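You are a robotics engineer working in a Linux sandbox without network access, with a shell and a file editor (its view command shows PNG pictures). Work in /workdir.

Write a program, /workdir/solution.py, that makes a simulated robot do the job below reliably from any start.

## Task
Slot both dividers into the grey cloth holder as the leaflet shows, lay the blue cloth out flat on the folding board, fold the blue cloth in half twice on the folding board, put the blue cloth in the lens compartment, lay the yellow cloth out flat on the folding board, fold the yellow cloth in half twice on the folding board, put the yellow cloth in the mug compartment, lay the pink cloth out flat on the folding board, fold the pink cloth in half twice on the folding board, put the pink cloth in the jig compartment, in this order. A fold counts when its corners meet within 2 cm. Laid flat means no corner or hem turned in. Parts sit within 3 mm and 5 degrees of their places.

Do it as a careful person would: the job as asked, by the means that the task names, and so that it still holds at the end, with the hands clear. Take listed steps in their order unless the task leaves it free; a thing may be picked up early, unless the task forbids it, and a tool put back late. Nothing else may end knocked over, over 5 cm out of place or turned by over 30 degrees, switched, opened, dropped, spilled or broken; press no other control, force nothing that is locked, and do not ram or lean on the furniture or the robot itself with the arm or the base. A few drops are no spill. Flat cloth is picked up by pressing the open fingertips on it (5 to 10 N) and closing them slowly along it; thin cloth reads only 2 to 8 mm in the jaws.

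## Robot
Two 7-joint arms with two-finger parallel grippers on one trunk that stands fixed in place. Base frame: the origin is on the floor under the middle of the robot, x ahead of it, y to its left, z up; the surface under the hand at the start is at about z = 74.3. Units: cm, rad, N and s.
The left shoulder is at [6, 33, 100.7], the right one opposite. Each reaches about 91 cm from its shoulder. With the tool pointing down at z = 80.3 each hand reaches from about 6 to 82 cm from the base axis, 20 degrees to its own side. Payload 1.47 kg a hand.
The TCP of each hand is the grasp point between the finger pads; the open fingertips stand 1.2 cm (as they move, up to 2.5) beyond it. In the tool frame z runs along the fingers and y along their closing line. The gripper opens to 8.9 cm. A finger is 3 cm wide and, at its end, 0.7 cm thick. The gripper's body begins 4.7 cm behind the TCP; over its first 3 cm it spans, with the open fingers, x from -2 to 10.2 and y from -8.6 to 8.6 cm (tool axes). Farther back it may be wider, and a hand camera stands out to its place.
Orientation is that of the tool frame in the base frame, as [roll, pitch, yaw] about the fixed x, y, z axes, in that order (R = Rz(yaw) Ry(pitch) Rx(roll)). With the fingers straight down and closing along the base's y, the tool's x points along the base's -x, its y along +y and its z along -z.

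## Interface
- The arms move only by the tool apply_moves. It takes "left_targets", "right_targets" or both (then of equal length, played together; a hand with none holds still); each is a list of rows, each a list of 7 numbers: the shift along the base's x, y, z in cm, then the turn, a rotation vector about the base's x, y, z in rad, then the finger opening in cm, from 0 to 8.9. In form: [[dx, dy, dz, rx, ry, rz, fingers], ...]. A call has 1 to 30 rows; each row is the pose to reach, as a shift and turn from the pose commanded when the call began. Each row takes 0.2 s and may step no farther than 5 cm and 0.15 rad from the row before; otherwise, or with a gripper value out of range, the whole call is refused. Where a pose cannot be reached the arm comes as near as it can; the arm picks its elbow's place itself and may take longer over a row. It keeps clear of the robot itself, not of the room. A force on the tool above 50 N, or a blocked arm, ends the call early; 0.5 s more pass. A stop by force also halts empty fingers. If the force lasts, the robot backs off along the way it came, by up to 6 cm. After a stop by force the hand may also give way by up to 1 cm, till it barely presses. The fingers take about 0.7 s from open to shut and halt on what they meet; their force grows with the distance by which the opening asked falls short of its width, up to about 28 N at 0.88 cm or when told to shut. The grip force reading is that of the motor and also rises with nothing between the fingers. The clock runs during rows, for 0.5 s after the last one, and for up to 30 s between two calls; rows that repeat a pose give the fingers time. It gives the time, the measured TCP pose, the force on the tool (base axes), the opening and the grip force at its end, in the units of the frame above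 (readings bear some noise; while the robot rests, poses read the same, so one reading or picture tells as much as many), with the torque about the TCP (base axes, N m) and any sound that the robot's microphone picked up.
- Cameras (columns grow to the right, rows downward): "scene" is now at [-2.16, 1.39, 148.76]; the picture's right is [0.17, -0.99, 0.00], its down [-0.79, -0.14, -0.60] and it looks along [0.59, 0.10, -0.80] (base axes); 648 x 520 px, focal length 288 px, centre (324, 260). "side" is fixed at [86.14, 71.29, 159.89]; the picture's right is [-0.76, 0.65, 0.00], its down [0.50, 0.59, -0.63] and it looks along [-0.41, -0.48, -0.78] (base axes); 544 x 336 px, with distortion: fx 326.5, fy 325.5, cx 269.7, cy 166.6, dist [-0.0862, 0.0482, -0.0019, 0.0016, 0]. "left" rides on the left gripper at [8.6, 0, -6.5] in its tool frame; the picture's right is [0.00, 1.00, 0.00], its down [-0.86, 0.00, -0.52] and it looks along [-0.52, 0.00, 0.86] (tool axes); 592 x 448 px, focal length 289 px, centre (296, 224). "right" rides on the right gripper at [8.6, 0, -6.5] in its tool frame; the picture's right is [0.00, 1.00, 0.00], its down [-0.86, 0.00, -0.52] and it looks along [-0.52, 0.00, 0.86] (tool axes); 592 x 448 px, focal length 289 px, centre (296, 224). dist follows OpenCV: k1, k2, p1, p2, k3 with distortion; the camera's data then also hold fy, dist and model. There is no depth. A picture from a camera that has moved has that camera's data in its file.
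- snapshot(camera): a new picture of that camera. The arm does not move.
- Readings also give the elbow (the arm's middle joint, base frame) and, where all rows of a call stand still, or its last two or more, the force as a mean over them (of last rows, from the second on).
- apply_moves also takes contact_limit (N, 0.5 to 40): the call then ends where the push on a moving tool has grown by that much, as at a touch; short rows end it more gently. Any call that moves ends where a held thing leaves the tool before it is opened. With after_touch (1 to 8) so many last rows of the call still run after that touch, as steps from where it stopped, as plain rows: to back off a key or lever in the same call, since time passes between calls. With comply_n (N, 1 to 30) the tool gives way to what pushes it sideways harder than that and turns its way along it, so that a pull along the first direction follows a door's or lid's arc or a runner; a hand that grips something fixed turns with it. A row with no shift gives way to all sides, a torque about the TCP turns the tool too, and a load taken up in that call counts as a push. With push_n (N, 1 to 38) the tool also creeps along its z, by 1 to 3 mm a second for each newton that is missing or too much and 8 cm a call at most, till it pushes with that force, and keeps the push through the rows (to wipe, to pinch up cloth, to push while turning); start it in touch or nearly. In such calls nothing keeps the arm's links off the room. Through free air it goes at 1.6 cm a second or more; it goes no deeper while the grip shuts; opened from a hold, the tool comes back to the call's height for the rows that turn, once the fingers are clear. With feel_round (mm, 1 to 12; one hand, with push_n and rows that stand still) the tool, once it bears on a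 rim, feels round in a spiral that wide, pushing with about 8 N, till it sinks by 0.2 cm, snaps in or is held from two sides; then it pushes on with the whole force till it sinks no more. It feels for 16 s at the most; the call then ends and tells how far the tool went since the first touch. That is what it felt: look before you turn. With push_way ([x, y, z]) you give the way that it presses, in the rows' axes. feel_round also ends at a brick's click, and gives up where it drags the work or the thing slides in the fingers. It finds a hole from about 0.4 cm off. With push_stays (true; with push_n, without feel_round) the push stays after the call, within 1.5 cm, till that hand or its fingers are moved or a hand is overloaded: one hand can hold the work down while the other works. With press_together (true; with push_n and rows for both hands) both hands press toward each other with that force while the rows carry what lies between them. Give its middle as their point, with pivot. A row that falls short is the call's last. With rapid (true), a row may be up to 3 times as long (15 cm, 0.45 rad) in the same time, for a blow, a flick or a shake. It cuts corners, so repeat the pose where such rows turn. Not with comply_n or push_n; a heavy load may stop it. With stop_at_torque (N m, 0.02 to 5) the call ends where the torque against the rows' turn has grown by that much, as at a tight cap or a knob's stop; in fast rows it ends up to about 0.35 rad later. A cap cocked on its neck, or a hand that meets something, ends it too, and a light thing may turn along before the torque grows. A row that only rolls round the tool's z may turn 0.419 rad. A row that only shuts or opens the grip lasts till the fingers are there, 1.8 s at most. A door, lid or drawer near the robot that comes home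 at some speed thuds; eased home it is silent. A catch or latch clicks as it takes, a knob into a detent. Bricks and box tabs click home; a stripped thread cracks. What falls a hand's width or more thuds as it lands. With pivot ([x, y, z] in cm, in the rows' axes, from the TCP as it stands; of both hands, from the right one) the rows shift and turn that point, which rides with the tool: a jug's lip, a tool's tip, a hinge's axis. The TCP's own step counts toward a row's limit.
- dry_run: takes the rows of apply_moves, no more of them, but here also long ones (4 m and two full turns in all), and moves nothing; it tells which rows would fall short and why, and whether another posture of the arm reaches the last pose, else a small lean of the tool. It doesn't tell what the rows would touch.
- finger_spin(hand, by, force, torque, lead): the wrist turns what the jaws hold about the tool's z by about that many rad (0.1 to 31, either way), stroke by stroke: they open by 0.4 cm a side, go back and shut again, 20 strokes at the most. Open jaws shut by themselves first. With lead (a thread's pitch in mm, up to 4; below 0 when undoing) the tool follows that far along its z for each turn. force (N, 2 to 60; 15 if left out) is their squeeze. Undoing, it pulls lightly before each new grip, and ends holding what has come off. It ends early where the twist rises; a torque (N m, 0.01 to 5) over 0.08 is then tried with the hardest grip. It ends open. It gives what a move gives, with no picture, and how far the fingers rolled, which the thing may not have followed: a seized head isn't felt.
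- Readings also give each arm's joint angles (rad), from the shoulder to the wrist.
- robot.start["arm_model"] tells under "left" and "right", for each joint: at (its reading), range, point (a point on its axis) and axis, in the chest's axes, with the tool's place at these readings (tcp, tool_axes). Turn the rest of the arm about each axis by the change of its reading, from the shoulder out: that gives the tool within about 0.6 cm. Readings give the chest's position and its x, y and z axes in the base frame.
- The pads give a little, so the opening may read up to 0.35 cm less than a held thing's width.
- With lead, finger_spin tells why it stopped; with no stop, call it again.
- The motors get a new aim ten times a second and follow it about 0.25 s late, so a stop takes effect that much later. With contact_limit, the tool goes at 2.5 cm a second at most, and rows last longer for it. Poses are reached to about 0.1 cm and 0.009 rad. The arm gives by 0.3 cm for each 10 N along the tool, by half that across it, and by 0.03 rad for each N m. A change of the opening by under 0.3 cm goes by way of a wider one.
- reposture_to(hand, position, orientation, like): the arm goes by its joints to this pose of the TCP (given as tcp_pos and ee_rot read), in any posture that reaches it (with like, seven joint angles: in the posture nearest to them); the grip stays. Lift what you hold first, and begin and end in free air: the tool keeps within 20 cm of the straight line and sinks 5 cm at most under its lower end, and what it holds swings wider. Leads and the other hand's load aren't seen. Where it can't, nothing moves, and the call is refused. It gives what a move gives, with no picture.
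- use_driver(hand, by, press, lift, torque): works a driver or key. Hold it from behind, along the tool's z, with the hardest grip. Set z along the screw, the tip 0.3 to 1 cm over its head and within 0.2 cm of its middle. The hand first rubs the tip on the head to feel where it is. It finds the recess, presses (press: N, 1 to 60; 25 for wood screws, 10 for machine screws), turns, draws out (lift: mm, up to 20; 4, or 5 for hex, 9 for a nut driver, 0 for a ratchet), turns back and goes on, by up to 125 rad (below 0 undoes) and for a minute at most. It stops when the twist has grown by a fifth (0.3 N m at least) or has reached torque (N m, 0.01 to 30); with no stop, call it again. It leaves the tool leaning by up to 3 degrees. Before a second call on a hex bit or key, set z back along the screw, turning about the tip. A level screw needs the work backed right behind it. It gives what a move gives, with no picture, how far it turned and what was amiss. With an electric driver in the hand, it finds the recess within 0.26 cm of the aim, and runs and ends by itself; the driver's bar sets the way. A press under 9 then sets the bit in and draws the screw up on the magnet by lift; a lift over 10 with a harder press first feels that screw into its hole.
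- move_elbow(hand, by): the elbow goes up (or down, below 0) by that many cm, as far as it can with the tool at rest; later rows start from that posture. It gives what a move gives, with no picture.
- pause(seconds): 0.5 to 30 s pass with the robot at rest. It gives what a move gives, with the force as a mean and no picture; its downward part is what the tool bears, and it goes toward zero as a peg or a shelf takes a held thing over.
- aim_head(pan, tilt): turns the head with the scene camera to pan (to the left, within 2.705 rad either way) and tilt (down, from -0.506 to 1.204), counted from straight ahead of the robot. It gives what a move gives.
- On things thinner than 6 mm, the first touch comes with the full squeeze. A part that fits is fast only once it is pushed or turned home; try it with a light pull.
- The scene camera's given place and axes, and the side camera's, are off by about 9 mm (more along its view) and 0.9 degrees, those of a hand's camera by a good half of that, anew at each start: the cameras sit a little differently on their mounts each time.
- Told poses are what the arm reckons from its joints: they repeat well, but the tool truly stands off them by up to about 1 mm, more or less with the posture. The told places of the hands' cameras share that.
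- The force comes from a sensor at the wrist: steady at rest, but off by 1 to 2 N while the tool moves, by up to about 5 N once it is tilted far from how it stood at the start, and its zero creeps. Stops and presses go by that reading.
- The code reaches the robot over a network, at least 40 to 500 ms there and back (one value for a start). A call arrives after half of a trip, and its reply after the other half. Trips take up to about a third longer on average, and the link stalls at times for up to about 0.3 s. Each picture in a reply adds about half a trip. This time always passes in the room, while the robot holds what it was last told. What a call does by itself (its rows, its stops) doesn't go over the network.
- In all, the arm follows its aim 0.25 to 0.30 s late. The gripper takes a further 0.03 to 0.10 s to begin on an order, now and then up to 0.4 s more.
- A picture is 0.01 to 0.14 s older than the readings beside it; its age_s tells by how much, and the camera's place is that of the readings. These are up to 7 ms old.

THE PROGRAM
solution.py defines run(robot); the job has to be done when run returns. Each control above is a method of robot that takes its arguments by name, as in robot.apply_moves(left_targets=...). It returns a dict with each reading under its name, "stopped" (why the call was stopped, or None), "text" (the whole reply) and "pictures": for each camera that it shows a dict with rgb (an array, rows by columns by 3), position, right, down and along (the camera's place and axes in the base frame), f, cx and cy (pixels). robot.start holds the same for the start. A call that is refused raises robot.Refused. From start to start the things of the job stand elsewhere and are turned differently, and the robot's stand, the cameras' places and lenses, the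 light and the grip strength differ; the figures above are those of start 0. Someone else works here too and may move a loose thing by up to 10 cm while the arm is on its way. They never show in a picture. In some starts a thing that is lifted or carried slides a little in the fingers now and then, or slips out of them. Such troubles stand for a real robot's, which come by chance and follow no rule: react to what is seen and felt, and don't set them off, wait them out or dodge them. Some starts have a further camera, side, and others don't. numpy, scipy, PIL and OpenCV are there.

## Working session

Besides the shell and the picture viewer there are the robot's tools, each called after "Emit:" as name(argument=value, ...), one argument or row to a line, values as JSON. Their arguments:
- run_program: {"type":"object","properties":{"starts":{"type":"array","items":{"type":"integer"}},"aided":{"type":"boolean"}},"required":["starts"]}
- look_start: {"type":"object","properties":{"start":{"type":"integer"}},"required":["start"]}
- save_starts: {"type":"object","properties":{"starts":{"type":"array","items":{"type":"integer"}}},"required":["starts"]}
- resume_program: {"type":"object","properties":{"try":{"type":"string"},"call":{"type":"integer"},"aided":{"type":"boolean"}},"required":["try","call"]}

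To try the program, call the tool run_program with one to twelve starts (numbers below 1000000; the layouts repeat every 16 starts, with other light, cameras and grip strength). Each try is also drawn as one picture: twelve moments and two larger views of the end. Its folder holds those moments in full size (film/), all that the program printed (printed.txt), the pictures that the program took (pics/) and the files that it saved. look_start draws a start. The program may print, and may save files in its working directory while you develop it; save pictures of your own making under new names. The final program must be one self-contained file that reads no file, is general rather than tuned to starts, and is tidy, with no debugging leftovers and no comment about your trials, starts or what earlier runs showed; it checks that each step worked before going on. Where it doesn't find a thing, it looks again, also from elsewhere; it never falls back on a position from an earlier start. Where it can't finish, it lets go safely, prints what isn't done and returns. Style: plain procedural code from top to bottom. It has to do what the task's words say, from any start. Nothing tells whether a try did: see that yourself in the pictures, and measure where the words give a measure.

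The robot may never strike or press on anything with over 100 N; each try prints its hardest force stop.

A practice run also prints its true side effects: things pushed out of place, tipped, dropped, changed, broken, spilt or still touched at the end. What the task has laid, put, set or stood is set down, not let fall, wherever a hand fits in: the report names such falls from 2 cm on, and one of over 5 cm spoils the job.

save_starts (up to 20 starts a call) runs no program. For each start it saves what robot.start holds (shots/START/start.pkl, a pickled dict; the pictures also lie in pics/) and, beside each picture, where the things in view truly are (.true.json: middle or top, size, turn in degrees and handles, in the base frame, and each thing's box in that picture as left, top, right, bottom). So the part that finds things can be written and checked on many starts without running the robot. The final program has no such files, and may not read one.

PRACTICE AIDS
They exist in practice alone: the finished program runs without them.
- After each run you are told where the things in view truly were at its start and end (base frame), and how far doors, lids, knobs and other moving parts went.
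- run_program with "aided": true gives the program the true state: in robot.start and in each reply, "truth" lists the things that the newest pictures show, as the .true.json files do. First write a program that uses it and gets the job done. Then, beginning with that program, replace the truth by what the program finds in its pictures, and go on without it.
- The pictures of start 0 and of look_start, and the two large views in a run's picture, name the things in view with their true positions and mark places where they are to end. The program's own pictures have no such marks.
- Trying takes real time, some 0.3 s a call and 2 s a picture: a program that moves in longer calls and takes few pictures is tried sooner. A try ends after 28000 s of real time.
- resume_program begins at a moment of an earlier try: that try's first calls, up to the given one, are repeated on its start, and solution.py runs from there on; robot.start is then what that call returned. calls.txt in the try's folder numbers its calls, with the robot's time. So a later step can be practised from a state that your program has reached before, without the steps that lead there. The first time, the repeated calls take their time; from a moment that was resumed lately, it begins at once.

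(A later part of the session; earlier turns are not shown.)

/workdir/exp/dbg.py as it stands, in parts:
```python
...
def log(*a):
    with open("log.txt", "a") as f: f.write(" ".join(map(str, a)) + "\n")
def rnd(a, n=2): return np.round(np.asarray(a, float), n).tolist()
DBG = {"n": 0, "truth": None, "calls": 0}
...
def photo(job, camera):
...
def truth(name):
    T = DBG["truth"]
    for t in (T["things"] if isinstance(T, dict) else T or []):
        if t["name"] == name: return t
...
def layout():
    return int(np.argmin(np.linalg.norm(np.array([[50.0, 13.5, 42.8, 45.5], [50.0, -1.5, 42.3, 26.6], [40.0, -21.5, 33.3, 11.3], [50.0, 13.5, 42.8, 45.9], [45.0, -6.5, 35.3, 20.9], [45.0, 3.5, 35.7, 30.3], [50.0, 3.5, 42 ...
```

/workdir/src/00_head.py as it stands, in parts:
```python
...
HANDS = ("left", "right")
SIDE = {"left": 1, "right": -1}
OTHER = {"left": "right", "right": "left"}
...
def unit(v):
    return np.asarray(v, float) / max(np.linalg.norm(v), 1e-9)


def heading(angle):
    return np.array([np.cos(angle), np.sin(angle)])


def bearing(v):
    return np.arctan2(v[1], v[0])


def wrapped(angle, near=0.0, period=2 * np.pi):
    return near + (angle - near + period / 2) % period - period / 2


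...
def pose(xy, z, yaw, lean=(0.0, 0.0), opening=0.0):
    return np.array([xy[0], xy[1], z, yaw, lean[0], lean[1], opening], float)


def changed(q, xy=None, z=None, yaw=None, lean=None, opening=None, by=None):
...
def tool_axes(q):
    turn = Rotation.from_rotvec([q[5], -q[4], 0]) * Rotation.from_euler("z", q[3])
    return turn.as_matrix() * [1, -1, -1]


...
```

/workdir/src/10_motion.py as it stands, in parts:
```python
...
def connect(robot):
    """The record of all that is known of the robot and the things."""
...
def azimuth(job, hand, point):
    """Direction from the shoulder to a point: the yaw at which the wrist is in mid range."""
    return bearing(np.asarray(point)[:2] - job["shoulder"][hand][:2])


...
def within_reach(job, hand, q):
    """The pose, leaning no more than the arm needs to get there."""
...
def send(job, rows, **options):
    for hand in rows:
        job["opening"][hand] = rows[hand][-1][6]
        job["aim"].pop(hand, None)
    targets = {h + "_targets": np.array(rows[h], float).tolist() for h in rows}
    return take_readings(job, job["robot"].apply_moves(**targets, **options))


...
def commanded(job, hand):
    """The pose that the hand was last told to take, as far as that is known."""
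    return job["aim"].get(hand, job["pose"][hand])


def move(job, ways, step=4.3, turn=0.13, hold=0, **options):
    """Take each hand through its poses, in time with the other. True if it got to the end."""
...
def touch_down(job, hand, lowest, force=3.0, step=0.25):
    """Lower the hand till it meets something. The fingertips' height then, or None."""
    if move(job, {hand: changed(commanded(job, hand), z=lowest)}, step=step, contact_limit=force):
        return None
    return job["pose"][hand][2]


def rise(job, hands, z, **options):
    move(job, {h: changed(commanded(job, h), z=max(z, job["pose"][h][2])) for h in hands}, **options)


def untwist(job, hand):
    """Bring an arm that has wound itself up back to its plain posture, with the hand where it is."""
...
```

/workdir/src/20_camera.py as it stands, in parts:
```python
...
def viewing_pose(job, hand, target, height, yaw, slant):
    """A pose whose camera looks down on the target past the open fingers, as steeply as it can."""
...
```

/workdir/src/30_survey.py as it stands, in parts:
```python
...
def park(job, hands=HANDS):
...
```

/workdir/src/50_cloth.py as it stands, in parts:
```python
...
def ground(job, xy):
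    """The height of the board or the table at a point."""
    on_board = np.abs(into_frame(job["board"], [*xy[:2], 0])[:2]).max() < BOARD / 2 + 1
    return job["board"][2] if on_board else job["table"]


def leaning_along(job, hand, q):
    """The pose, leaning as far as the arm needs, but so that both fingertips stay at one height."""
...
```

```bash
cd /workdir && cat src/50_cloth.py exp/dbg.py exp/c1.py exp/e8.py mk.sh at.sh pics.py off.py
```

```text
# ---------------------------------------------------------------- handling cloth

def ground(job, xy):
    """The height of the board or the table at a point."""
    on_board = np.abs(into_frame(job["board"], [*xy[:2], 0])[:2]).max() < BOARD / 2 + 1
    return job["board"][2] if on_board else job["table"]


def leaning_along(job, hand, q):
    """The pose, leaning as far as the arm needs, but so that both fingertips stay at one height."""
    outward = heading(azimuth(job, hand, q))
    way = heading(q[3]) * np.sign(heading(q[3]) @ outward)
    for lean in np.arange(0, 0.62, 0.04):
        leant = changed(q, lean=q[4:6] + lean * way)
        if stretch(job, hand, leant) < ARM_LENGTH - 1.5:
            return leant
    return None


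def holds_cloth(job, hand):
    return job["reply"][hand + "_opening"] > 0.02


import time, pickle, builtins
def log(*a):
    with open("log.txt", "a") as f: f.write(" ".join(map(str, a)) + "\n")
def rnd(a, n=2): return np.round(np.asarray(a, float), n).tolist()
DBG = {"n": 0, "truth": None, "calls": 0}
_send = send
def send(job, rows, **options):
    import inspect
    t = time.time()
    r = _send(job, rows, **options)
    DBG["truth"] = r.get("truth") or DBG["truth"]; DBG["calls"] += 1
    who = ">".join([f.function for f in inspect.stack(0)[1:5] if f.function not in ("move", "g", "<module>", "_run_code", "_run_module_as_main")][:2][::-1])
    s = f"  #{DBG['calls']} [{who}] t={r['time']}"
    for h in rows:
        s += f" | {h[0]} {rnd(job['pose'][h][:6])} F={r[h+'_wrist_force']} o={r[h+'_opening']} g={r[h+'_grasp_force']}"
        if DBG.get("joints"): s += f" T={r[h+'_ft_torque']} j={rnd(r[h+'_joint angles'])}"
    extra = [l[:170] for l in r["text"].split("\n") if not l.startswith(("time", "stops so far", "left_", "right_", "chest", "head pan", "left joints", "right joints"))]
    extra = ["TOUCH" if "changed by as much as was asked" in e else "!! " + e for e in extra]
    log(s, *extra)
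    if DBG.get('show'): show(DBG['show'])
    return r
_photo = photo
def photo(job, camera):
    r = job["robot"].snapshot(camera=camera); DBG["calls"] += 1
    p = dict(r["pictures"][camera], camera=camera)
    DBG["truth"] = r.get("truth") or DBG["truth"]
    DBG["n"] += 1
    p["id"] = DBG["n"]
    d = dict(p, truth=r.get("truth"), mount={h: m.copy() for h, m in job["mount"].items()}, pose={h: q.copy() for h, q in job["pose"].items()}, tag=DBG.get("tag"),
             known={k: job[k] for k in ("board", "holder", "shoulder", "tint") if k in job})
    d["rgb"] = cv2.imencode(".png", p["rgb"])[1]
    pickle.dump(d, open(f"p{DBG['n']:03d}.pkl", "wb"))
    log(f"  #{DBG['calls']} photo p{DBG['n']:03d} {camera} {DBG.get('tag')}")
    return p
def truth(name):
    T = DBG["truth"]
    for t in (T["things"] if isinstance(T, dict) else T or []):
        if t["name"] == name: return t
def show(name):
    t = truth(name)
    log("   TRUTH", name, None if t is None else {k: t[k] for k in t if k not in ("name", "box", "size")})
def short(r):
    if isinstance(r, np.ndarray): return rnd(r) if r.size < 20 else r.shape
    if isinstance(r, (float, np.floating)): return round(float(r), 2)
    if isinstance(r, np.bool_): return bool(r)
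    if isinstance(r, (tuple, list)): return [short(x) for x in r[:6]]
    if isinstance(r, dict): return "view" if "rgb" in r else "job" if "robot" in r else {k: short(x) for k, x in r.items()}
    return r
def traced(*names):
    for name in names:
        def wrap(f, name):
            def g(*a, **k):
                old = DBG.get("tag"); DBG["tag"] = name
                try: r = f(*a, **k)
                finally: DBG["tag"] = old
                log("@" + name, *[x for x in a if isinstance(x, str)], "->", str(short(r)).replace(",", "").replace("'", "")[:300]); return r
            return g
        globals()[name] = wrap(globals()[name], name)
def layout():
    return int(np.argmin(np.linalg.norm(np.array([[50.0, 13.5, 42.8, 45.5], [50.0, -1.5, 42.3, 26.6], [40.0, -21.5, 33.3, 11.3], [50.0, 13.5, 42.8, 45.9], [45.0, -6.5, 35.3, 20.9], [45.0, 3.5, 35.7, 30.3], [50.0, 3.5, 42.0, 37.3], [45.0, -1.5, 37.6, 30.0], [45.0, 3.5, 39.4, 35.0], [45.0, 3.5, 37.0, 34.0], [45.0, 3.5, 38.0, 36.1], [45.0, 3.5, 36.4, 34.9], [50.0, 13.5, 40.8, 45.5], [40.0, -31.5, 34.0, 3.1], [50.0, 8.5, 44.8, 41.0], [55.0, 3.5, 50.0, 34.2]]) - (truth("folding board")["top"][:2] + truth("blue cloth")["centre"][:2]), axis=1)))
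def aided(robot):
    job = connect(robot); DBG["truth"] = robot.start["truth"]; DBG["joints"] = 1
    if truth("folding board") is None: photo(job, "scene")
    b = np.array(truth("folding board")["top"])
    job.update(board=np.append(b, 0), holder=np.append(b + [2.5, -37, 0.1], 0), table=74.0, level={h: 74.3 for h in HANDS})
    return job
def corners(job, c, fresh=False):
    if fresh or truth(c + " cloth") is None: photo(job, "scene")
    return np.array(truth(c + " cloth")["own_corners"])
def state(job, c, tag, hand=None):
    DBG["tag"] = tag
    if hand:
        corners(job, c); t = np.array(truth(c + " cloth")["centre"])
        move(job, {OTHER[hand]: parked(job, OTHER[hand]), hand: viewing_pose(job, hand, t, 34, azimuth(job, hand, t), (0, 0))}, hold=1); photo(job, hand)
    K = corners(job, c, not hand)
    log("@" + tag, rnd(K - job["board"][:3], 1), truth(c + " cloth")["lies_open"], "top", round(truth(c + " cloth")["top_z"] - 74.3, 1))
    return K
def pinch(job, grips, w=4.5, bite=3.5, stay=1.0, force=5, roll=0.0, lean=0.0):
    """grips: hand -> (edge point, inward angle, yaw)"""
    qs = {}
    for h, (p, a, yaw) in grips.items():
        xy = p[:2] + (bite - w / 2) * heading(a)
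        qs[h] = leaning_along(job, h, pose(xy, ground(job, xy), yaw, roll * heading(a) - lean * heading(yaw), w))
    move(job, {h: [changed(q, by=(0, 0, 9)), changed(q, by=(0, 0, 2))] for h, q in qs.items()})
    for h, q in qs.items():
        touch_down(job, h, q[2] - 0.4, force=3, step=0.3)
        q = job["pose"][h]; d = stay * w / 2 * heading(grips[h][1])
        send(job, {h: [[*(d * k / 7), 0, 0, 0, 0, w * (1 - k / 7)] for k in range(1, 8)]}, push_n=force, push_way=[0, 0, -1])
    log("@pinch", [(h, job["reply"][h + "_opening"], round(job["pose"][h][2], 2)) for h in qs])
def release(job, hands, w=3.5, up=0.0):
    move(job, {h: changed(commanded(job, h), opening=w, by=(0, 0, up)) for h in hands}, hold=2)
    move(job, {h: changed(commanded(job, h), by=-4 * tool_axes(commanded(job, h))[:, 2]) for h in hands}, step=1.5)
    rise(job, hands, 86)
def corner_grip(job, h, p, centre):
    a = bearing(centre - p)
    return p, a, wrapped(a + SIDE[h] * np.pi / 2, azimuth(job, h, p))
def lay(job, c):
    b = job["board"]
    def both(x, half, z, lean=0.0): return {h: within_reach(job, h, pose(b[:2] + [x, SIDE[h] * half], b[2] + z, SIDE[h] * 0.785, (lean, 0))) for h in HANDS}
    move(job, {h: within_reach(job, h, changed(job["pose"][h], z=b[2] + 29)) for h in HANDS}, step=3)
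    move(job, both(8, 10, 30), step=3)
    move(job, both(8, 13, 30), step=0.2, contact_limit=2.5)
    half = (job["pose"]["left"][1] - job["pose"]["right"][1]) / 2 - 0.3
    log("@half", half); state(job, c, "hung")
    way = [both(19, half, 29), both(19, half, 26), both(9, half, 19), both(-7, half, 5), both(-12, half, 1.5), both(-12.5, half, 0.6)]
    move(job, {h: [q[h] for q in way] for h in HANDS}, step=2.2)
    release(job, HANDS)
def flatten(job, c):
    b = job["board"]; K = corners(job, c); C = K.mean(0)
    i = int(np.argmin(K[:, 0] + np.roll(K[:, 0], -1))); r, l = sorted((i, (i + 1) % 4), key=lambda k: K[k, 1])
    if np.linalg.norm(K[r, :2] - job["shoulder"]["right"][:2]) > 70:
        p, a, yaw = corner_grip(job, "left", K[r], C)
        pinch(job, {"left": (p, a, wrapped(yaw, 0, np.pi))})
        q = job["pose"]["left"]; move(job, {"left": [changed(q, by=(0, -1, 1.5)), changed(q, by=(2, -14, 1.0))]}, step=2); release(job, ["left"])
        K = state(job, c, "dragged", "left")
    for _ in range(3):
        pinch(job, {"left": corner_grip(job, "left", K[l], K.mean(0)), "right": corner_grip(job, "right", K[r], K.mean(0))})
        lay(job, c)
        K = state(job, c, "laid", "right")
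        if np.linalg.norm(K - np.roll(K, 1, 0), axis=1).min() > 24.5: return K
        i = int(np.argmax(K[:, 0] + np.roll(K[:, 0], -1))); r, l = sorted((i, (i + 1) % 4), key=lambda k: K[k, 1])
    return None
def pinch_tests(job, seed):
    c = "pink"; h = "left"
    V = [(bite, mode, stay, 5) for bite in (1.5, 2.2, 3.0) for mode in ("diag", "perp") for stay in (1, 0)] + [(5.0, "diag", 0, 5), (4.5, "par", 0, 5), (3, "par", 1, 5), (2.2, "diag", 1, 9)]
    V = V[seed::2]
    for n, (bite, mode, stay, force) in enumerate(V):
        K = corners(job, c); C = K.mean(0); i = [2, 1, 0][n % 3]
        a = bearing(C - K[i]); p = K[i].copy()
        if mode != "diag":
            a1, a2 = bearing(K[(i + 1) % 4] - K[i]), bearing(K[i - 1] - K[i])
            if abs(np.cos(a1)) > abs(np.cos(a2)): a1, a2 = a2, a1
            a = a1; p[:2] += 1.0 * heading(a2)
        yaw = wrapped(a + np.pi / 2, azimuth(job, h, p), np.pi)
        if leaning_along(job, h, pose(p, 74, yaw)) is None: log("@skip"); continue
        pinch(job, {h: (p, a, yaw)}, w=4.0, bite=bite, stay=stay, force=force)
        q = job["pose"][h].copy(); tag = f"{bite} {mode} s{stay} f{force}"
        DBG["tag"] = "A " + tag; photo(job, h)
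        d = unit((C - K[i])[:2])
        move(job, {h: changed(q, by=(*3 * d, 6))}, step=1.5); DBG["tag"] = "B " + tag; photo(job, h)
        rel = into_frame(np.append(job["pose"][h][:3], a), corners(job, c)[i]); o = job["reply"]["left_opening"]
        move(job, {h: changed(q, by=(0, 0, 0.5))}, step=1.5); release(job, [h]); DBG["tag"] = "C " + tag; photo(job, h)
        log("@T", tag, "open", o, "corner in hand", rnd(rel, 1), "after", rnd(into_frame(np.append(K[i], a), corners(job, c)[i]), 1))
def drags(job, L):
    b = job["board"]; h = "left"
    for c in ("blue", "yellow", "pink"):
        K = state(job, c, "start", h); C = np.array(truth(c + " cloth")["centre"])
        sx = -1 if c == "blue" or (c == "yellow" and L % 2) or c == "pink" else 1
        i = int(np.argmax((K - C)[:, :2] @ [sx, -1])); a = bearing(C - K[i])
        yaw = wrapped(a + np.pi / 2, azimuth(job, h, K[i]), np.pi)
        pinch(job, {h: (K[i], a, yaw)}, w=4, bite=3.5, stay=0)
        q = job["pose"][h].copy(); end = b[:2] + np.array([sx, -1]) * 11.5
        mid = b[:2] + ([0, 2] if c == "blue" else [-3 * sx, 6])
        way = [changed(q, by=(0, -1, 1.2)), changed(q, xy=mid, z=75.3), changed(q, xy=end, z=74.9, yaw=wrapped(bearing(b[:2] - end) + np.pi / 2, q[3], np.pi))]
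        move(job, {h: [within_reach(job, h, w) for w in way]}, step=2); release(job, [h])
        K = state(job, c, "dragged", h)
        p = K[i][:2] + 3.5 * unit(b[:2] - K[i][:2])
        move(job, {h: within_reach(job, h, pose(p, 77, yaw, opening=1.5))}); touch_down(job, h, 74, 2)
        move(job, {h: changed(job["pose"][h], by=(2 * sx, -2))}, step=0.5, push_n=[1.5, 3, 5][L % 3], push_way=[0, 0, -1]); rise(job, [h], 80)
        log("@slid", [1.5, 3, 5][L % 3], rnd(corners(job, c) - K, 1))
        if c == "pink": break
        park(job, ["left"]); C = np.array(truth(c + " cloth")["centre"])
        pinch(job, {"right": (C, np.pi / 2, 0)}, w=6, bite=3, stay=0); rise(job, ["right"], 98)
        t = job["holder"][:2] + [0, -8]
        move(job, {"right": [pose(t, 98, 0), pose(t, 82, 0), pose(t, 82, 0, opening=5), pose(t, 95, 0, opening=5)]})
def run(robot):
    job = aided(robot); L = layout(); park(job)
    if L in (2, 4): pinch_tests(job, L // 4)
    else: drags(job, L)
#!/bin/bash
cd /workdir; cat $(ls src/*.py | grep -v 99_) exp/dbg.py "$@" > solution.py; python3 -m py_compile solution.py; date
#!/bin/bash
for d in /workdir/runs/$1*; do echo "== $(basename $d)"; grep -hE "^@(${2:-})|!!" $d/log.txt | sed 's/^ *\(#[0-9]*\).*!!/\1 !!/; s/,//g; s/np.float64//g' | tr -d "'" | cut -c1-${3:-170}; done
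from off import *
# pics.py run tags cols px_per_cm half
ims=[]; tags=sys.argv[2].split(','); cols=int(sys.argv[3]); k=float(sys.argv[4]); R=float(sys.argv[5])
for d in sum([runs(n) if n.isdigit() else glob.glob('/workdir/runs/'+n) for n in sys.argv[1].split(',')],[]):
    for p in loadall(d):
        if p['tag'] and any(p['tag'].startswith(t) for t in tags) and p['camera']!='scene':
            c=on_level(p,np.array([296,160.]),74.3)
            im=up(resample(p,p['rgb'],level_grid(c[:2]-R,c[:2]+R-1e-3,74.4,k))[0])
            ims.append(label(im,f"{d.split('start')[-1]} p{p['id']} {p['tag']}"))
mont(ims,'/workdir/view/a.png',cols,1); print(len(ims))
"""offline helpers: loads src/*.py into this namespace"""
import glob,pickle,os,sys,re
exec(''.join(open(f).read() for f in sorted(glob.glob('/workdir/src/*.py'))))
from mont import mont
np.set_printoptions(precision=2,suppress=True,linewidth=200)
def load(f):
    p=pickle.load(open(f,'rb')); p['rgb']=cv2.imdecode(p['rgb'],1); p['file']=f
    T=p.get('truth'); p['T']={t['name']:t for t in (T['things'] if isinstance(T,dict) else T or [])}
    return mounted(p,p['mount'])
def loadall(d): return [load(f) for f in sorted(glob.glob(d+'/p[0-9]*.pkl'))]
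def runs(n): return sorted(glob.glob(f'/workdir/runs/{int(n):03d}_*'),key=lambda d:int(re.findall(r'start(\d+)',d)[0]))
def up(im):
    """level grid image (x cols, y rows) -> robot's view (x up, y left), BGR"""
    im=im.swapaxes(0,1)[::-1,::-1]
    return np.ascontiguousarray(im[...,::-1]) if im.ndim==3 else cv2.cvtColor(np.ascontiguousarray(im),cv2.COLOR_GRAY2BGR)
def label(im,t,y=14): cv2.putText(im,str(t),(3,y),0,0.45,(0,0,0),3); cv2.putText(im,str(t),(3,y),0,0.45,(0,255,255),1); return im
def pic(p): return label(np.ascontiguousarray(p['rgb'][::-1,::-1,::-1] if p['camera']!='scene' else p['rgb'][...,::-1]),f"{p['file'][-17:-4]} {p['tag']}")
```

```bash
cd /workdir && cat src/40_dividers.py && cat mont.py
```

```text
# ---------------------------------------------------------------- dividers

def find_divider(view, colour, z, slack):
    """The middle and yaw of a divider's top edge, if it is seen whole near this height, or None."""
    points = level_grid(view["eye"][:2] - (40, 95), view["eye"][:2] + 95, z, 3)
    strength = colourfulness(view, colour) / (0.55 if colour == "orange" else 0.3)
    strength = cv2.morphologyEx(strength, cv2.MORPH_CLOSE, np.ones((5, 5)))
    for outline in patches(resample(view, strength, points)[0] > 1, 100):
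        rough = points[outline[:, 1], outline[:, 0], :2]
        short, long = sorted(cv2.minAreaRect(rough.astype(np.float32))[1])
        if short > 8 or abs(long - DIVIDER_LENGTH) > slack + 3:
            continue
        fine = level_grid(rough.min(axis=0) - 1, rough.max(axis=0) + 1, z, 20)
        outline = patches(resample(view, strength, fine)[0] > 1, 0)[0]
        edge = fine[outline[:, 1], outline[:, 0], :2] - view["eye"][:2]
        along = np.linalg.svd(edge - edge.mean(axis=0), full_matrices=False)[2][0]
        away = np.array([-along[1], along[0]])
        away *= np.sign(edge.mean(axis=0) @ away)
        u, v = edge @ along, edge @ away
        far = (v > v.mean()) & (np.abs(u - u.mean()) < 13)
        for limit in (0.4, 0.2, 0.1):
            line = np.polyfit(u[far], v[far], 1)
            off = np.abs(np.polyval(line, u) - v)
            far = off < max(limit * slack, np.percentile(off, 5))
        ends = u[off < 0.4 * slack]
        if far.sum() < 400 or abs(np.ptp(ends) - DIVIDER_LENGTH) > slack:
            continue
        mid = (ends.min() + ends.max()) / 2
        middle = view["eye"][:2] + mid * along + (np.polyval(line, mid) - DIVIDER_THICK / 2) * away
        view["length"] = np.ptp(ends)
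        return np.array([*middle, z, bearing(along + line[0] * away)])
    return None


def divider_view(job, hand, frame):
    """A close look at a divider, from a little before its face."""
    facing = wrapped(frame[3] + np.pi / 2, azimuth(job, hand, frame), np.pi)
    return look_at(job, hand, frame[:3] - np.append(5 * heading(facing), 0), 30, facing, 0.17 * heading(facing))


def edge_grip(top, yaw, offset, lean, pitch=0.0):
    """The pose that holds an upright divider by its top edge, some way back from its middle."""
    along = np.append(heading(yaw), 0)
    axes = Rotation.from_rotvec(pitch * along).as_matrix() @ tool_axes(pose(top, 0, yaw, lean * along))
    return pose_of(top[:3] - offset * along - [0, 0, 2.6 - lean], axes, yaw, 0)


def plan_divider(job, frame, seat):
    """Hand, grip and seated pose for a divider, with the hand as upright as its reach allows."""
    def comfortable(hand, q):
        return 21 < stretch(job, hand, q) < ARM_LENGTH - 1.2 and abs(q[3] - azimuth(job, hand, q)) < 2.5

    def yaws(hand, place):
        ahead = azimuth(job, hand, place)
        return sorted((wrapped(place[3] + flip, ahead) for flip in (0, np.pi)), key=lambda yaw: abs(yaw - ahead))

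    holds = itertools.product(HANDS, (3.5, 5, 6.5, 8, 9.5), np.arange(0, 0.61, 0.1), np.arange(-8, 9) * 0.03)
    for hand, offset, lean, pitch in sorted(holds, key=lambda h: 3 * SIDE[h[0]] + h[1] / 6 + 2 * h[2] + 90 * h[3] ** 2):
        pairs = itertools.product(yaws(hand, frame), yaws(hand, seat))
        for yaw, seat_yaw in sorted(pairs, key=lambda pair: round(abs(pair[0] - pair[1]) / 1.5)):
            grip, seated = edge_grip(frame, yaw, offset, lean, pitch), edge_grip(seat, seat_yaw, offset, lean)
            if comfortable(hand, grip) and comfortable(hand, dipped(seated, seat, DIP, 0)):
                return hand, grip, seated
    raise Unfinished("it stands out of reach")


def holds_divider(job, hand):
    return abs(job["reply"][hand + "_opening"] - DIVIDER_THICK) < 0.25


def dipped(q, seat, tilt, depth):
    """A seated pose, raised and tipped so that the divider's near end is this deep under the rim."""
    along = np.append(heading(q[3]), 0)
    corner = seat[:3] - DIVIDER_LENGTH / 2 * along - [0, 0, DIVIDER_HEIGHT]
    turn = Rotation.from_rotvec(tilt * np.cross(along, [0, 0, 1]))
    tip = corner + turn.apply(q[:3] - corner) + [0, 0, DIVIDER_HEIGHT - depth]
    return pose_of(tip, turn.as_matrix() @ tool_axes(q), q[3], 0)


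def fetch_divider(job, hand, grip, seated, seat):
    """Pick the divider up and bring it over its slots. True if it is still held there."""
    park(job, [OTHER[hand]])
    ready = changed(grip, opening=2.4)
    move(job, {hand: [changed(ready, by=(*-4 * heading(azimuth(job, hand, grip)), 11)), changed(ready, by=(0, 0, 4))]})
    if not move(job, {hand: ready}, step=1, contact_limit=6):
        return False
    set_fingers(job, [hand], 0, 3)
    if not holds_divider(job, hand):
        return False
    move(job, {hand: changed(grip, by=(0, 0, 2.5))}, step=0.8)
    along = heading(seated[3])
    offset, lean = (seat - seated[:4])[:2] @ along, seated[4:6] @ along
    over = [edge_grip(seat + [0, 0, 6.5, 0], yaw, offset, lean) for yaw in np.linspace(grip[3], seated[3], 6)]
    move(job, {hand: [changed(grip, z=over[0][2]), *over]}, step=3.5)
    return holds_divider(job, hand)


def pitching_torque(job, hand):
    """The torque on the hand that would turn a held divider in its own plane."""
    return np.array(job["reply"][hand + "_ft_torque"]) @ tool_axes(job["pose"][hand])[:, 1]


def insert_divider(job, hand, seated, seat):
    """Dip the near end into its slot, keep it against the wall and lower the far end into the other."""
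    back = -np.append(heading(seated[3]), 0)
    first = changed(dipped(seated, seat, DIP, 1.1), by=-0.3 * back)
    move(job, {hand: changed(first, by=(0, 0, 2.2))}, step=0.7, hold=2)
    free = pitching_torque(job, hand)
    move(job, {hand: first}, step=0.5, hold=2)
    if abs(pitching_torque(job, hand) - free) > 0.24:
        return False
    if move(job, {hand: changed(first, by=1.2 * back)}, step=0.06, contact_limit=3):
        return False
    shift = (job["pose"][hand] - first)[:3] @ back - 0.3
    level = changed(dipped(seated, seat, 0, 1.3), by=(shift + 0.12) * back)
    move(job, {hand: level}, step=0.2, turn=0.012, push_n=3, push_way=back.tolist())
    level = changed(job["pose"][hand], by=-0.06 * back)
    move(job, {hand: changed(level, z=seated[2] - 0.3)}, step=0.3, comply_n=1.5, contact_limit=12)
    return holds_divider(job, hand) and job["pose"][hand][2] < seated[2] + 0.9


def let_divider_go(job, hand):
    set_fingers(job, [hand], 2.4, 3)
    rise(job, [hand], job["pose"][hand][2] + 4, step=1.5)


def stand_on_board(job, hand, seated, seat):
    """Stand the held divider on the folding board, from where it can be picked up anew."""
    along = heading(seated[3])
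    offset, lean = (seat - seated[:4])[:2] @ along, seated[4:6] @ along
    yaw = wrapped(job["board"][3] + np.pi / 2, azimuth(job, hand, job["board"]), np.pi)
    rise(job, [hand], seated[2] + 9, step=0.8)
    way = [edge_grip(seat + [0, 0, 9, 0], a, offset, lean) for a in np.linspace(seated[3], yaw, 6)]
    stood = edge_grip(job["board"] + [0, 0, DIVIDER_HEIGHT, 0], yaw, offset, lean)
    move(job, {hand: [*way, changed(stood, by=(0, 0, 9)), changed(stood, by=(0, 0, 3))]})
    touch_down(job, hand, stood[2] - 1, force=9)


def pressed_home(job, seat):
    """Press on both ends of a divider. True if they are both level with the holder's rim."""
    yaw = wrapped(seat[3] + np.pi / 2, azimuth(job, "right", seat), np.pi)
    rise(job, ["right"], seat[2] + 6)
    for end in (-13, 13):
        over = within_reach(job, "right", pose(seat[:2] + end * heading(seat[3]), seat[2] + 6, yaw))
        move(job, {"right": [over, changed(over, z=seat[2] + 1.2)]})
        top = touch_down(job, "right", seat[2] - 0.7, force=8)
        rise(job, ["right"], seat[2] + 6)
        if top is None or top > seat[2] + 0.22:
            return False
    return True


def sits_in_slots(job, colour, seat):
    frame = find_divider(divider_view(job, "right", seat), colour, seat[2], 1.5)
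    if frame is None:
        return False
    askew = abs(wrapped(frame[3] - seat[3], 0, np.pi)) * DIVIDER_LENGTH / 2
    return abs(into_frame(seat, frame[:3])[1]) + askew < 0.55 and pressed_home(job, frame)


def locate_divider(job, colour):
    """Where a divider stands, from a close look, or None."""
    top = job["board"][2] + DIVIDER_HEIGHT

    def finder(view):
        return find_divider(view, colour, top, 5)

    park(job)
    frame = head_search(job, finder)
    if frame is None:
        places = from_frame(job["board"], [[16, 0, 0], [16, -20, 0], [16, 20, 0]])
        frame = hand_search(job, finder, [*places, job["holder"][:3]])
    for _ in range(3):
        if frame is None:
            break
        view = divider_view(job, "right", frame)
        close = find_divider(view, colour, top, 1.5)
        if close is not None and np.linalg.norm((close - frame)[:2]) < 5:
            return close
        frame = finder(view)
    return None


def slot_divider(job, colour):
    home = job["holder"] + [0, 0, 0, SLOTS[colour]]
    home[2] = job["level"]["right"] + HOLDER_FLOOR + DIVIDER_HEIGHT
    for aside, askew in ((0, 0), (0, 0), (0, 1), (0, -1), (1, 0), (-1, 0), (0, 0), (0, 0)):
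        frame = locate_divider(job, colour)
        if frame is None:
            continue
        seat = home + [*0.25 * aside * heading(home[3] + np.pi / 2), 0, 0.015 * askew]
        hand, grip, seated = plan_divider(job, frame, seat)
        inserted = fetch_divider(job, hand, grip, seated, seat) and insert_divider(job, hand, seated, seat)
        if not inserted and holds_divider(job, hand):
            stand_on_board(job, hand, seated, seat)
        let_divider_go(job, hand)
        rise(job, [hand], home[2] + 8)
        if inserted:
            park(job, ["left"])
            if sits_in_slots(job, colour, seat):
                return
    raise Unfinished("it would not go into its slots")


import cv2,numpy as np,sys,os
def mont(files,out,cols=2,scale=1.0,rot=True):
    ims=[]
    for f in files:
        im=cv2.imread(f) if isinstance(f,str) else f
        if rot and isinstance(f,str) and ('_left' in f or '_right' in f): im=im[::-1,::-1].copy()
        im=cv2.resize(im,None,fx=scale,fy=scale,interpolation=cv2.INTER_CUBIC if scale>1 else cv2.INTER_AREA)
        if isinstance(f,str): cv2.putText(im,os.path.basename(f)[:-4],(5,15),0,0.5,(0,255,255),1)
        ims.append(im)
    H=max(i.shape[0] for i in ims);W=max(i.shape[1] for i in ims)
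    rows=-(-len(ims)//cols)
    o=np.zeros((rows*H,cols*W,3),np.uint8)
    for k,im in enumerate(ims): o[k//cols*H:k//cols*H+im.shape[0],k%cols*W:k%cols*W+im.shape[1]]=im
    cv2.imwrite(out,o)
if __name__=='__main__':
    mont(sys.argv[4:],sys.argv[1],int(sys.argv[2]),float(sys.argv[3]))
```

View /workdir/start0/pics/000_scene.png

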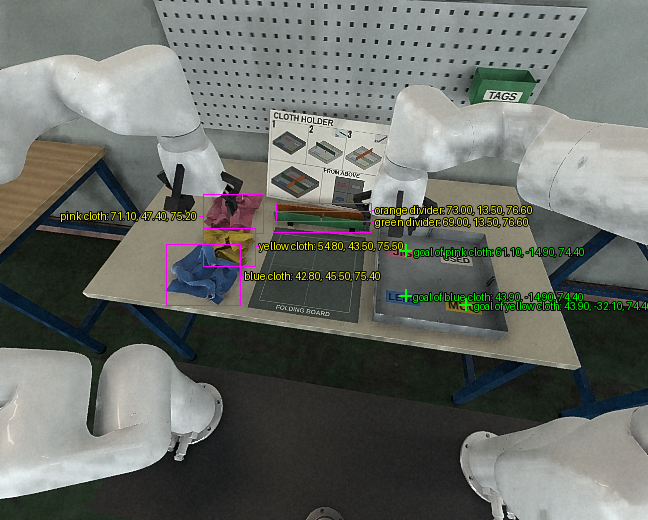

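```bash
cd /workdir && python3 pics.py 14 start,dragged 6 6 21 && ls runs | tail -12
```

```text
38
013_start14
013_start2
013_start5
014_start1
014_start10
014_start13
014_start2
014_start3
014_start4
014_start5
014_start6
014_start8
```

View /workdir/view/a.png

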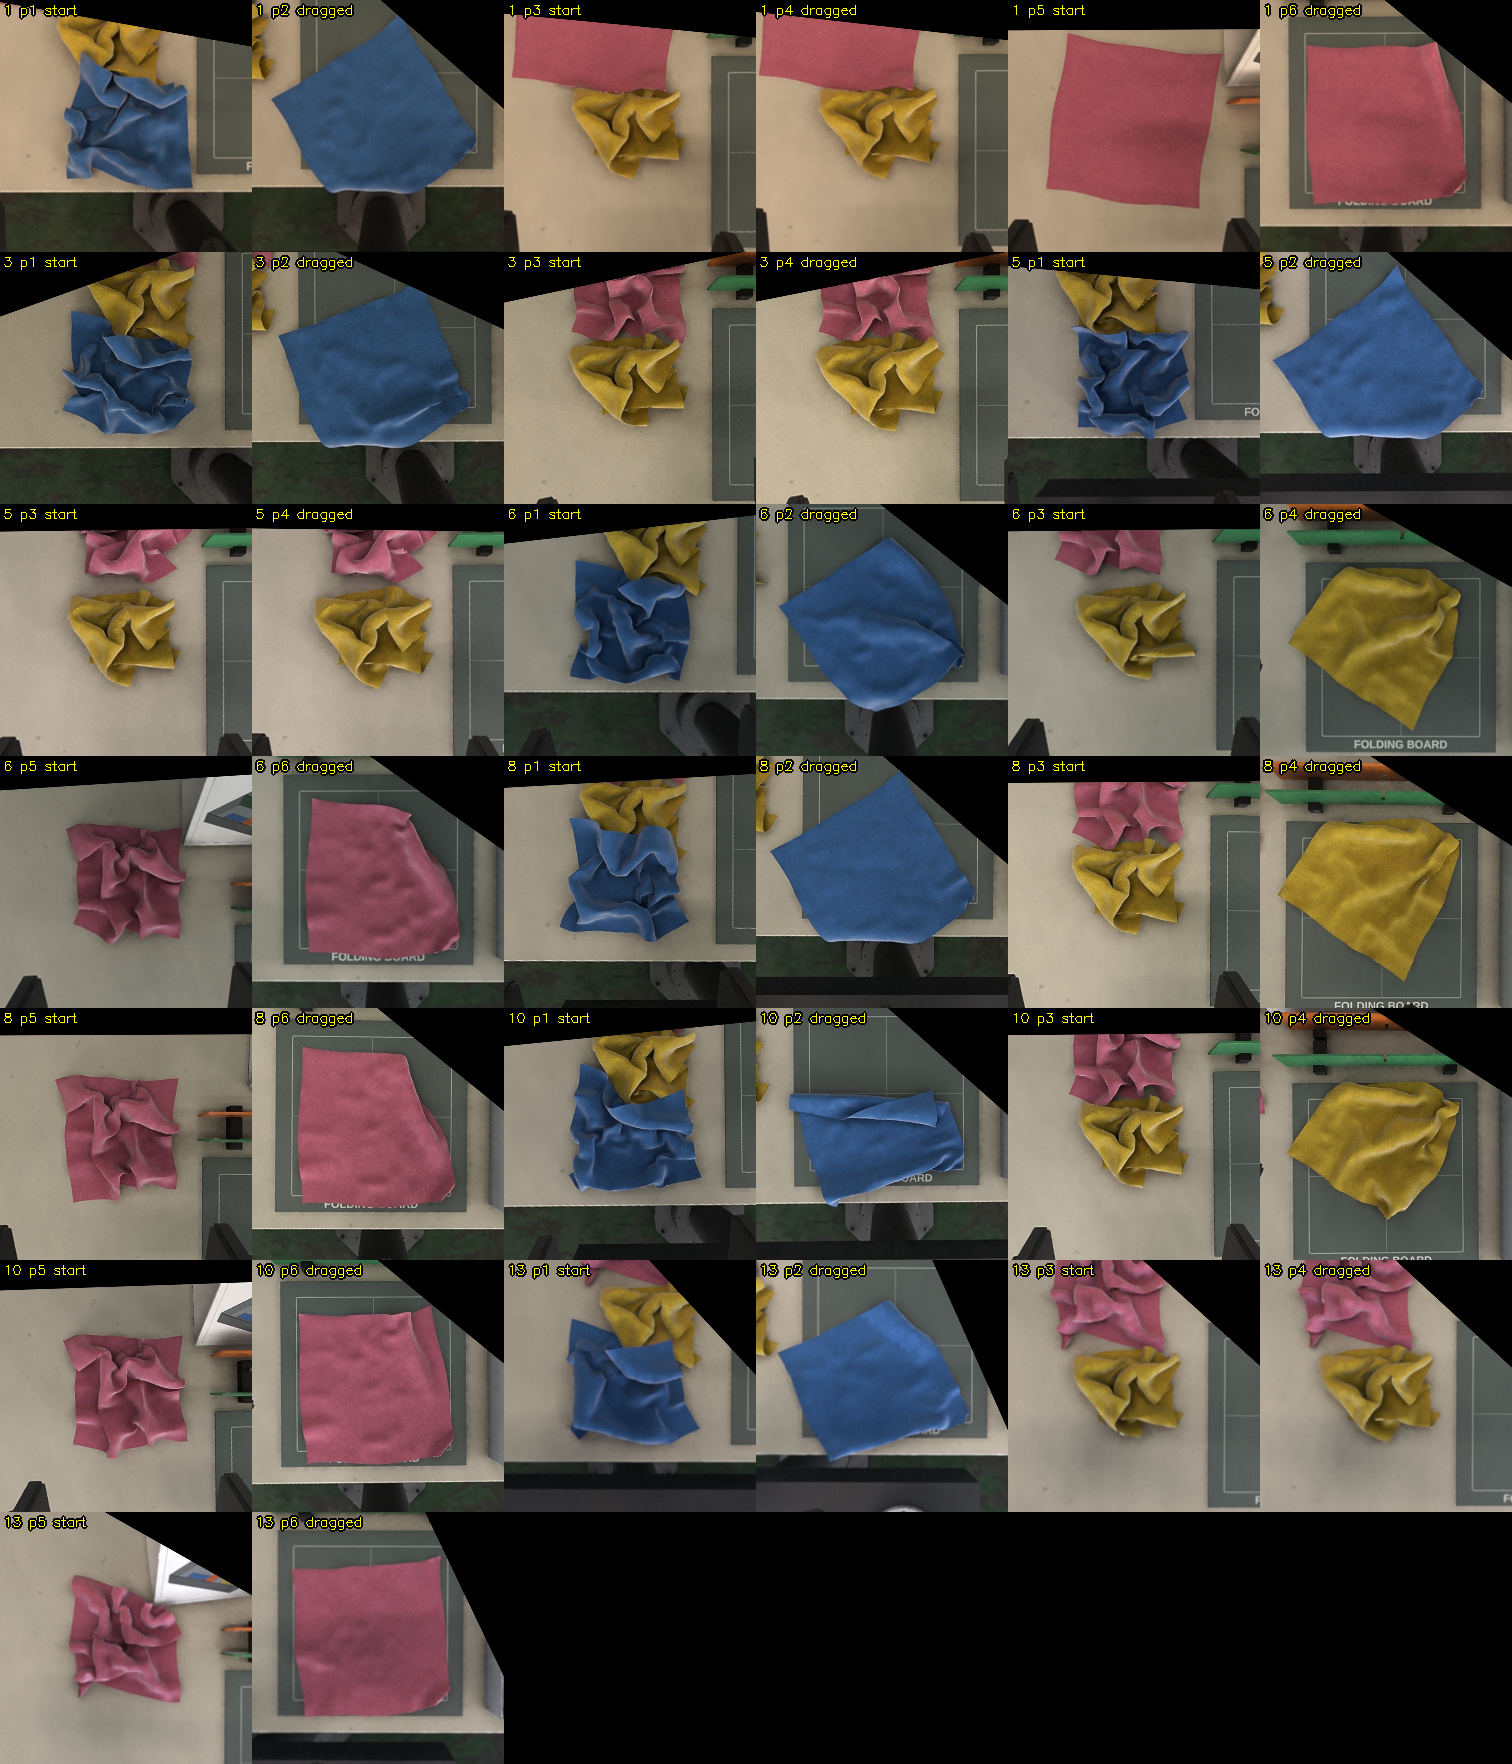

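```bash
cd /workdir && cat > exp/c2.py <<'EOF'
import os
def aided(robot):
    job = connect(robot); DBG["truth"] = robot.start["truth"]; DBG["joints"] = 1
    if truth("folding board") is None: photo(job, "scene")
    b = np.array(truth("folding board")["top"])
    job.update(board=np.append(b, 0), holder=np.append(b + [2.5, -37, 0.1], 0), table=74.0, level={h: 74.3 for h in HANDS})
    log("@cwd", os.getcwd())
    return job
def corners(job, c, fresh=False):
    if fresh or truth(c + " cloth") is None: photo(job, "scene")
    return np.array(truth(c + " cloth")["own_corners"])
def state(job, c, tag, hand=None):
    DBG["tag"] = tag
    if hand:
        corners(job, c); t = np.array(truth(c + " cloth")["centre"])
        park(job, [OTHER[hand]])
        move(job, {hand: viewing_pose(job, hand, t, 34, azimuth(job, hand, t), (0, 0))}, hold=1); untwist(job, hand); photo(job, hand)
    K = corners(job, c)
    log("@" + tag, rnd(K - job["board"][:3], 1), truth(c + " cloth")["lies_open"], "top", round(truth(c + " cloth")["top_z"] - 74.3, 1))
    return K
def snap(job, hands, tag):
    DBG["tag"] = "z " + tag
    for h in hands: photo(job, h)
def grip_pose(job, h, p, a, bite, w, roll=0.0, side=None):
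    """inner finger `bite` inside the edge point p; a = inward angle"""
    xy = p[:2] + (bite - w / 2) * heading(a)
    az = azimuth(job, h, xy)
    yaw = wrapped(a + np.pi / 2, az + (0.9 * SIDE[h] if side is None else side), np.pi)
    q = pose(xy, ground(job, xy), yaw, roll * heading(a), w)
    r = leaning_along(job, h, q)
    return within_reach(job, h, q) if r is None else r
def pinch(job, qs, inward, stay=1.0, force=5, rows=7):
    move(job, {h: [changed(q, by=(0, 0, 9)), changed(q, by=(0, 0, 2.5))] for h, q in qs.items()})
    for h, q in qs.items():
        touch_down(job, h, q[2] - 0.4, force=3, step=0.3)
        w = q[6]; d = stay * w / 2 * heading(inward[h])
        send(job, {h: [[*(d * k / rows), 0, 0, 0, 0, w * (1 - k / rows)] for k in range(1, rows + 1)]}, push_n=force, push_way=[0, 0, -1])
    log("@pinch", [(h, job["reply"][h + "_opening"], round(job["pose"][h][2], 2)) for h in qs])
def unpinch(job, inward, w, force=2):
    for h, a in inward.items():
        touch_down(job, h, 74.0, force=2, step=0.2)
        d = -w / 2 * heading(a)
        send(job, {h: [[*(d * k / 7), 0, 0, 0, 0, w * k / 7] for k in range(1, 8)]}, push_n=force, push_way=[0, 0, -1])
    rise(job, list(inward), 78, step=1.5)
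def drag_in(job, c):
    b = job["board"]; h = "left"
    K = corners(job, c); C = np.array(truth(c + " cloth")["centre"])
    i = int(np.argmax((K - C)[:, :2] @ [-1, -1])); a = bearing(C - K[i])
    pinch(job, {h: grip_pose(job, h, K[i], a, 3.5, 4, side=0)}, {h: a}, stay=0)
    q = job["pose"][h].copy(); end = b[:2] - 10.5
    yaw = wrapped(np.pi * 0.75, q[3], np.pi)
    way = [changed(q, by=(0, -1, 1.2)), changed(q, xy=b[:2] + [8, 11], z=75.3), changed(q, xy=b[:2] + [7, 5], z=75.3, yaw=yaw), changed(q, xy=end, z=74.9, yaw=yaw)]
    move(job, {h: [within_reach(job, h, w) for w in way]}, step=2)
    unpinch(job, {h: np.pi / 4}, 4)
    return state(job, c, "dragged", h)
def near_pair(K):
    i = int(np.argmin(K[:, 0] + np.roll(K[:, 0], -1))); r, l = sorted((i, (i + 1) % 4), key=lambda k: K[k, 1])
    return l, r, (2 * l - r) % 4, (2 * r - l) % 4
def pinch_near(job, K, bite, w, roll, inset=1.5, force=5):
    l, r, fl, fr = near_pair(K); e = unit((K[l] - K[r]) * [1, 1, 0]); a = bearing(e) - np.pi / 2
    qs = {"left": grip_pose(job, "left", K[l] - inset * e, a, bite, w, roll), "right": grip_pose(job, "right", K[r] + inset * e, a, bite, w, roll)}
    pinch(job, qs, {h: a for h in HANDS}, force=force)
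    return a
def lay(job, c, bite, w, roll):
    b = job["board"]; K = corners(job, c)
    a = pinch_near(job, K, bite, w, roll)
    yaw = {h: job["pose"][h][3] - a for h in HANDS}
    def both(x, z, half=11.3): return {h: within_reach(job, h, pose(b[:2] + [x, SIDE[h] * half], b[2] + z, yaw[h])) for h in HANDS}
    move(job, {h: within_reach(job, h, changed(job["pose"][h], by=(*6 * heading(a), 12))) for h in HANDS}, step=3)
    way = [both(6, 27), both(17, 27), both(17, 24), both(9, 17), both(-5, 5), both(-13 + bite, 0.9)]
    move(job, {h: [q[h] for q in way] for h in HANDS}, step=2.2)
    snap(job, ["left"], "layheld")
    unpinch(job, {h: 0 for h in HANDS}, w)
    snap(job, ["left"], "layopen")
    return state(job, c, "laid", "right")
def swing(job, hands, a, R, tilt, low, height=0.85, over=0.0):
    start = {h: job["pose"][h].copy() for h in hands}; ways = {h: [] for h in hands}
    for t in np.linspace(0, 1, 13)[1:]:
        for h in hands:
            q = changed(start[h], by=(2 * R + over) * (0.5 * t + 0.25 * (1 - np.cos(np.pi * t))) * heading(a), z=74.3 + height * R * np.sin(np.pi * t) + low * t + 0.2 * (1 - t), lean=-tilt * t * heading(a))
            r = leaning_along(job, h, q); ways[h].append(within_reach(job, h, q) if r is None else r)
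    move(job, ways, step=1.6)
def let_go(job, hands, a, style, bite):
    q = {h: commanded(job, h) for h in hands}; u = heading(a)
    if style == "open":
        move(job, {h: changed(q[h], opening=4.5) for h in hands}, hold=3)
        move(job, {h: changed(commanded(job, h), by=-4 * tool_axes(q[h])[:, 2]) for h in hands}, step=1)
    if style == "sweep":
        move(job, {h: changed(q[h], opening=5, by=2.5 * u) for h in hands}, step=0.5)
        move(job, {h: changed(commanded(job, h), by=(bite + 1.5) * u) for h in hands}, step=0.7)
    rise(job, hands, 79.5, step=1.5)
EOF
cat > exp/e9.py <<'EOF'
def run(robot):
    job = aided(robot); L = layout(); park(job); c = "blue"; b = job["board"]
    bite, w, roll, tilt, style = {1: (2.5, 4, 0.06, 0, "open"), 3: (2.5, 4, 0.06, 0, "sweep"), 5: (2.5, 4, 0.06, 0.6, "open"), 8: (4.3, 4, 0, 0.6, "sweep"),
        6: (4.3, 4, 0, 0, "sweep"), 9: (3.2, 4, 0.06, 0.4, "sweep"), 11: (2.0, 3, 0.15, 0.4, "sweep"), 7: (3.2, 4, 0.15, 0, "sweep")}[L]
    log("@V", bite, w, roll, tilt, style)
    drag_in(job, c)
    K = lay(job, c, bite, w, roll)
    a = pinch_near(job, K, bite, w, roll); snap(job, ["left"], "pinched")
    swing(job, HANDS, a, 13 - bite, tilt, 0.8); state(job, c, "held1"); snap(job, ["left"], "held1")
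    let_go(job, HANDS, a, style, bite); snap(job, ["left"], "open1")
    K = state(job, c, "fold1", "right")
    # second fold, from the right to the left
    h = "right"; R = K[np.argsort(K[:, 1])[:2]]; p = np.array([R[:, 0].max() - 6, R[:, 1].min(), 0]); a = np.pi / 2
    bite2 = max(bite, 3.0); w2 = bite2 + 1 if roll else 4
    pinch(job, {h: grip_pose(job, h, p, a, bite2, w2, 2 * roll, side=0)}, {h: a}, force=7); snap(job, [h], "pinched2")
    swing(job, [h], a, 13 - bite2, tilt, 1.3); state(job, c, "held2"); snap(job, [h], "held2")
    let_go(job, [h], a, style, bite2); snap(job, [h], "open2")
    K = state(job, c, "fold2", h)
EOF
./mk.sh exp/c2.py exp/e9.py
```

```text
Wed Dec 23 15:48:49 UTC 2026
```

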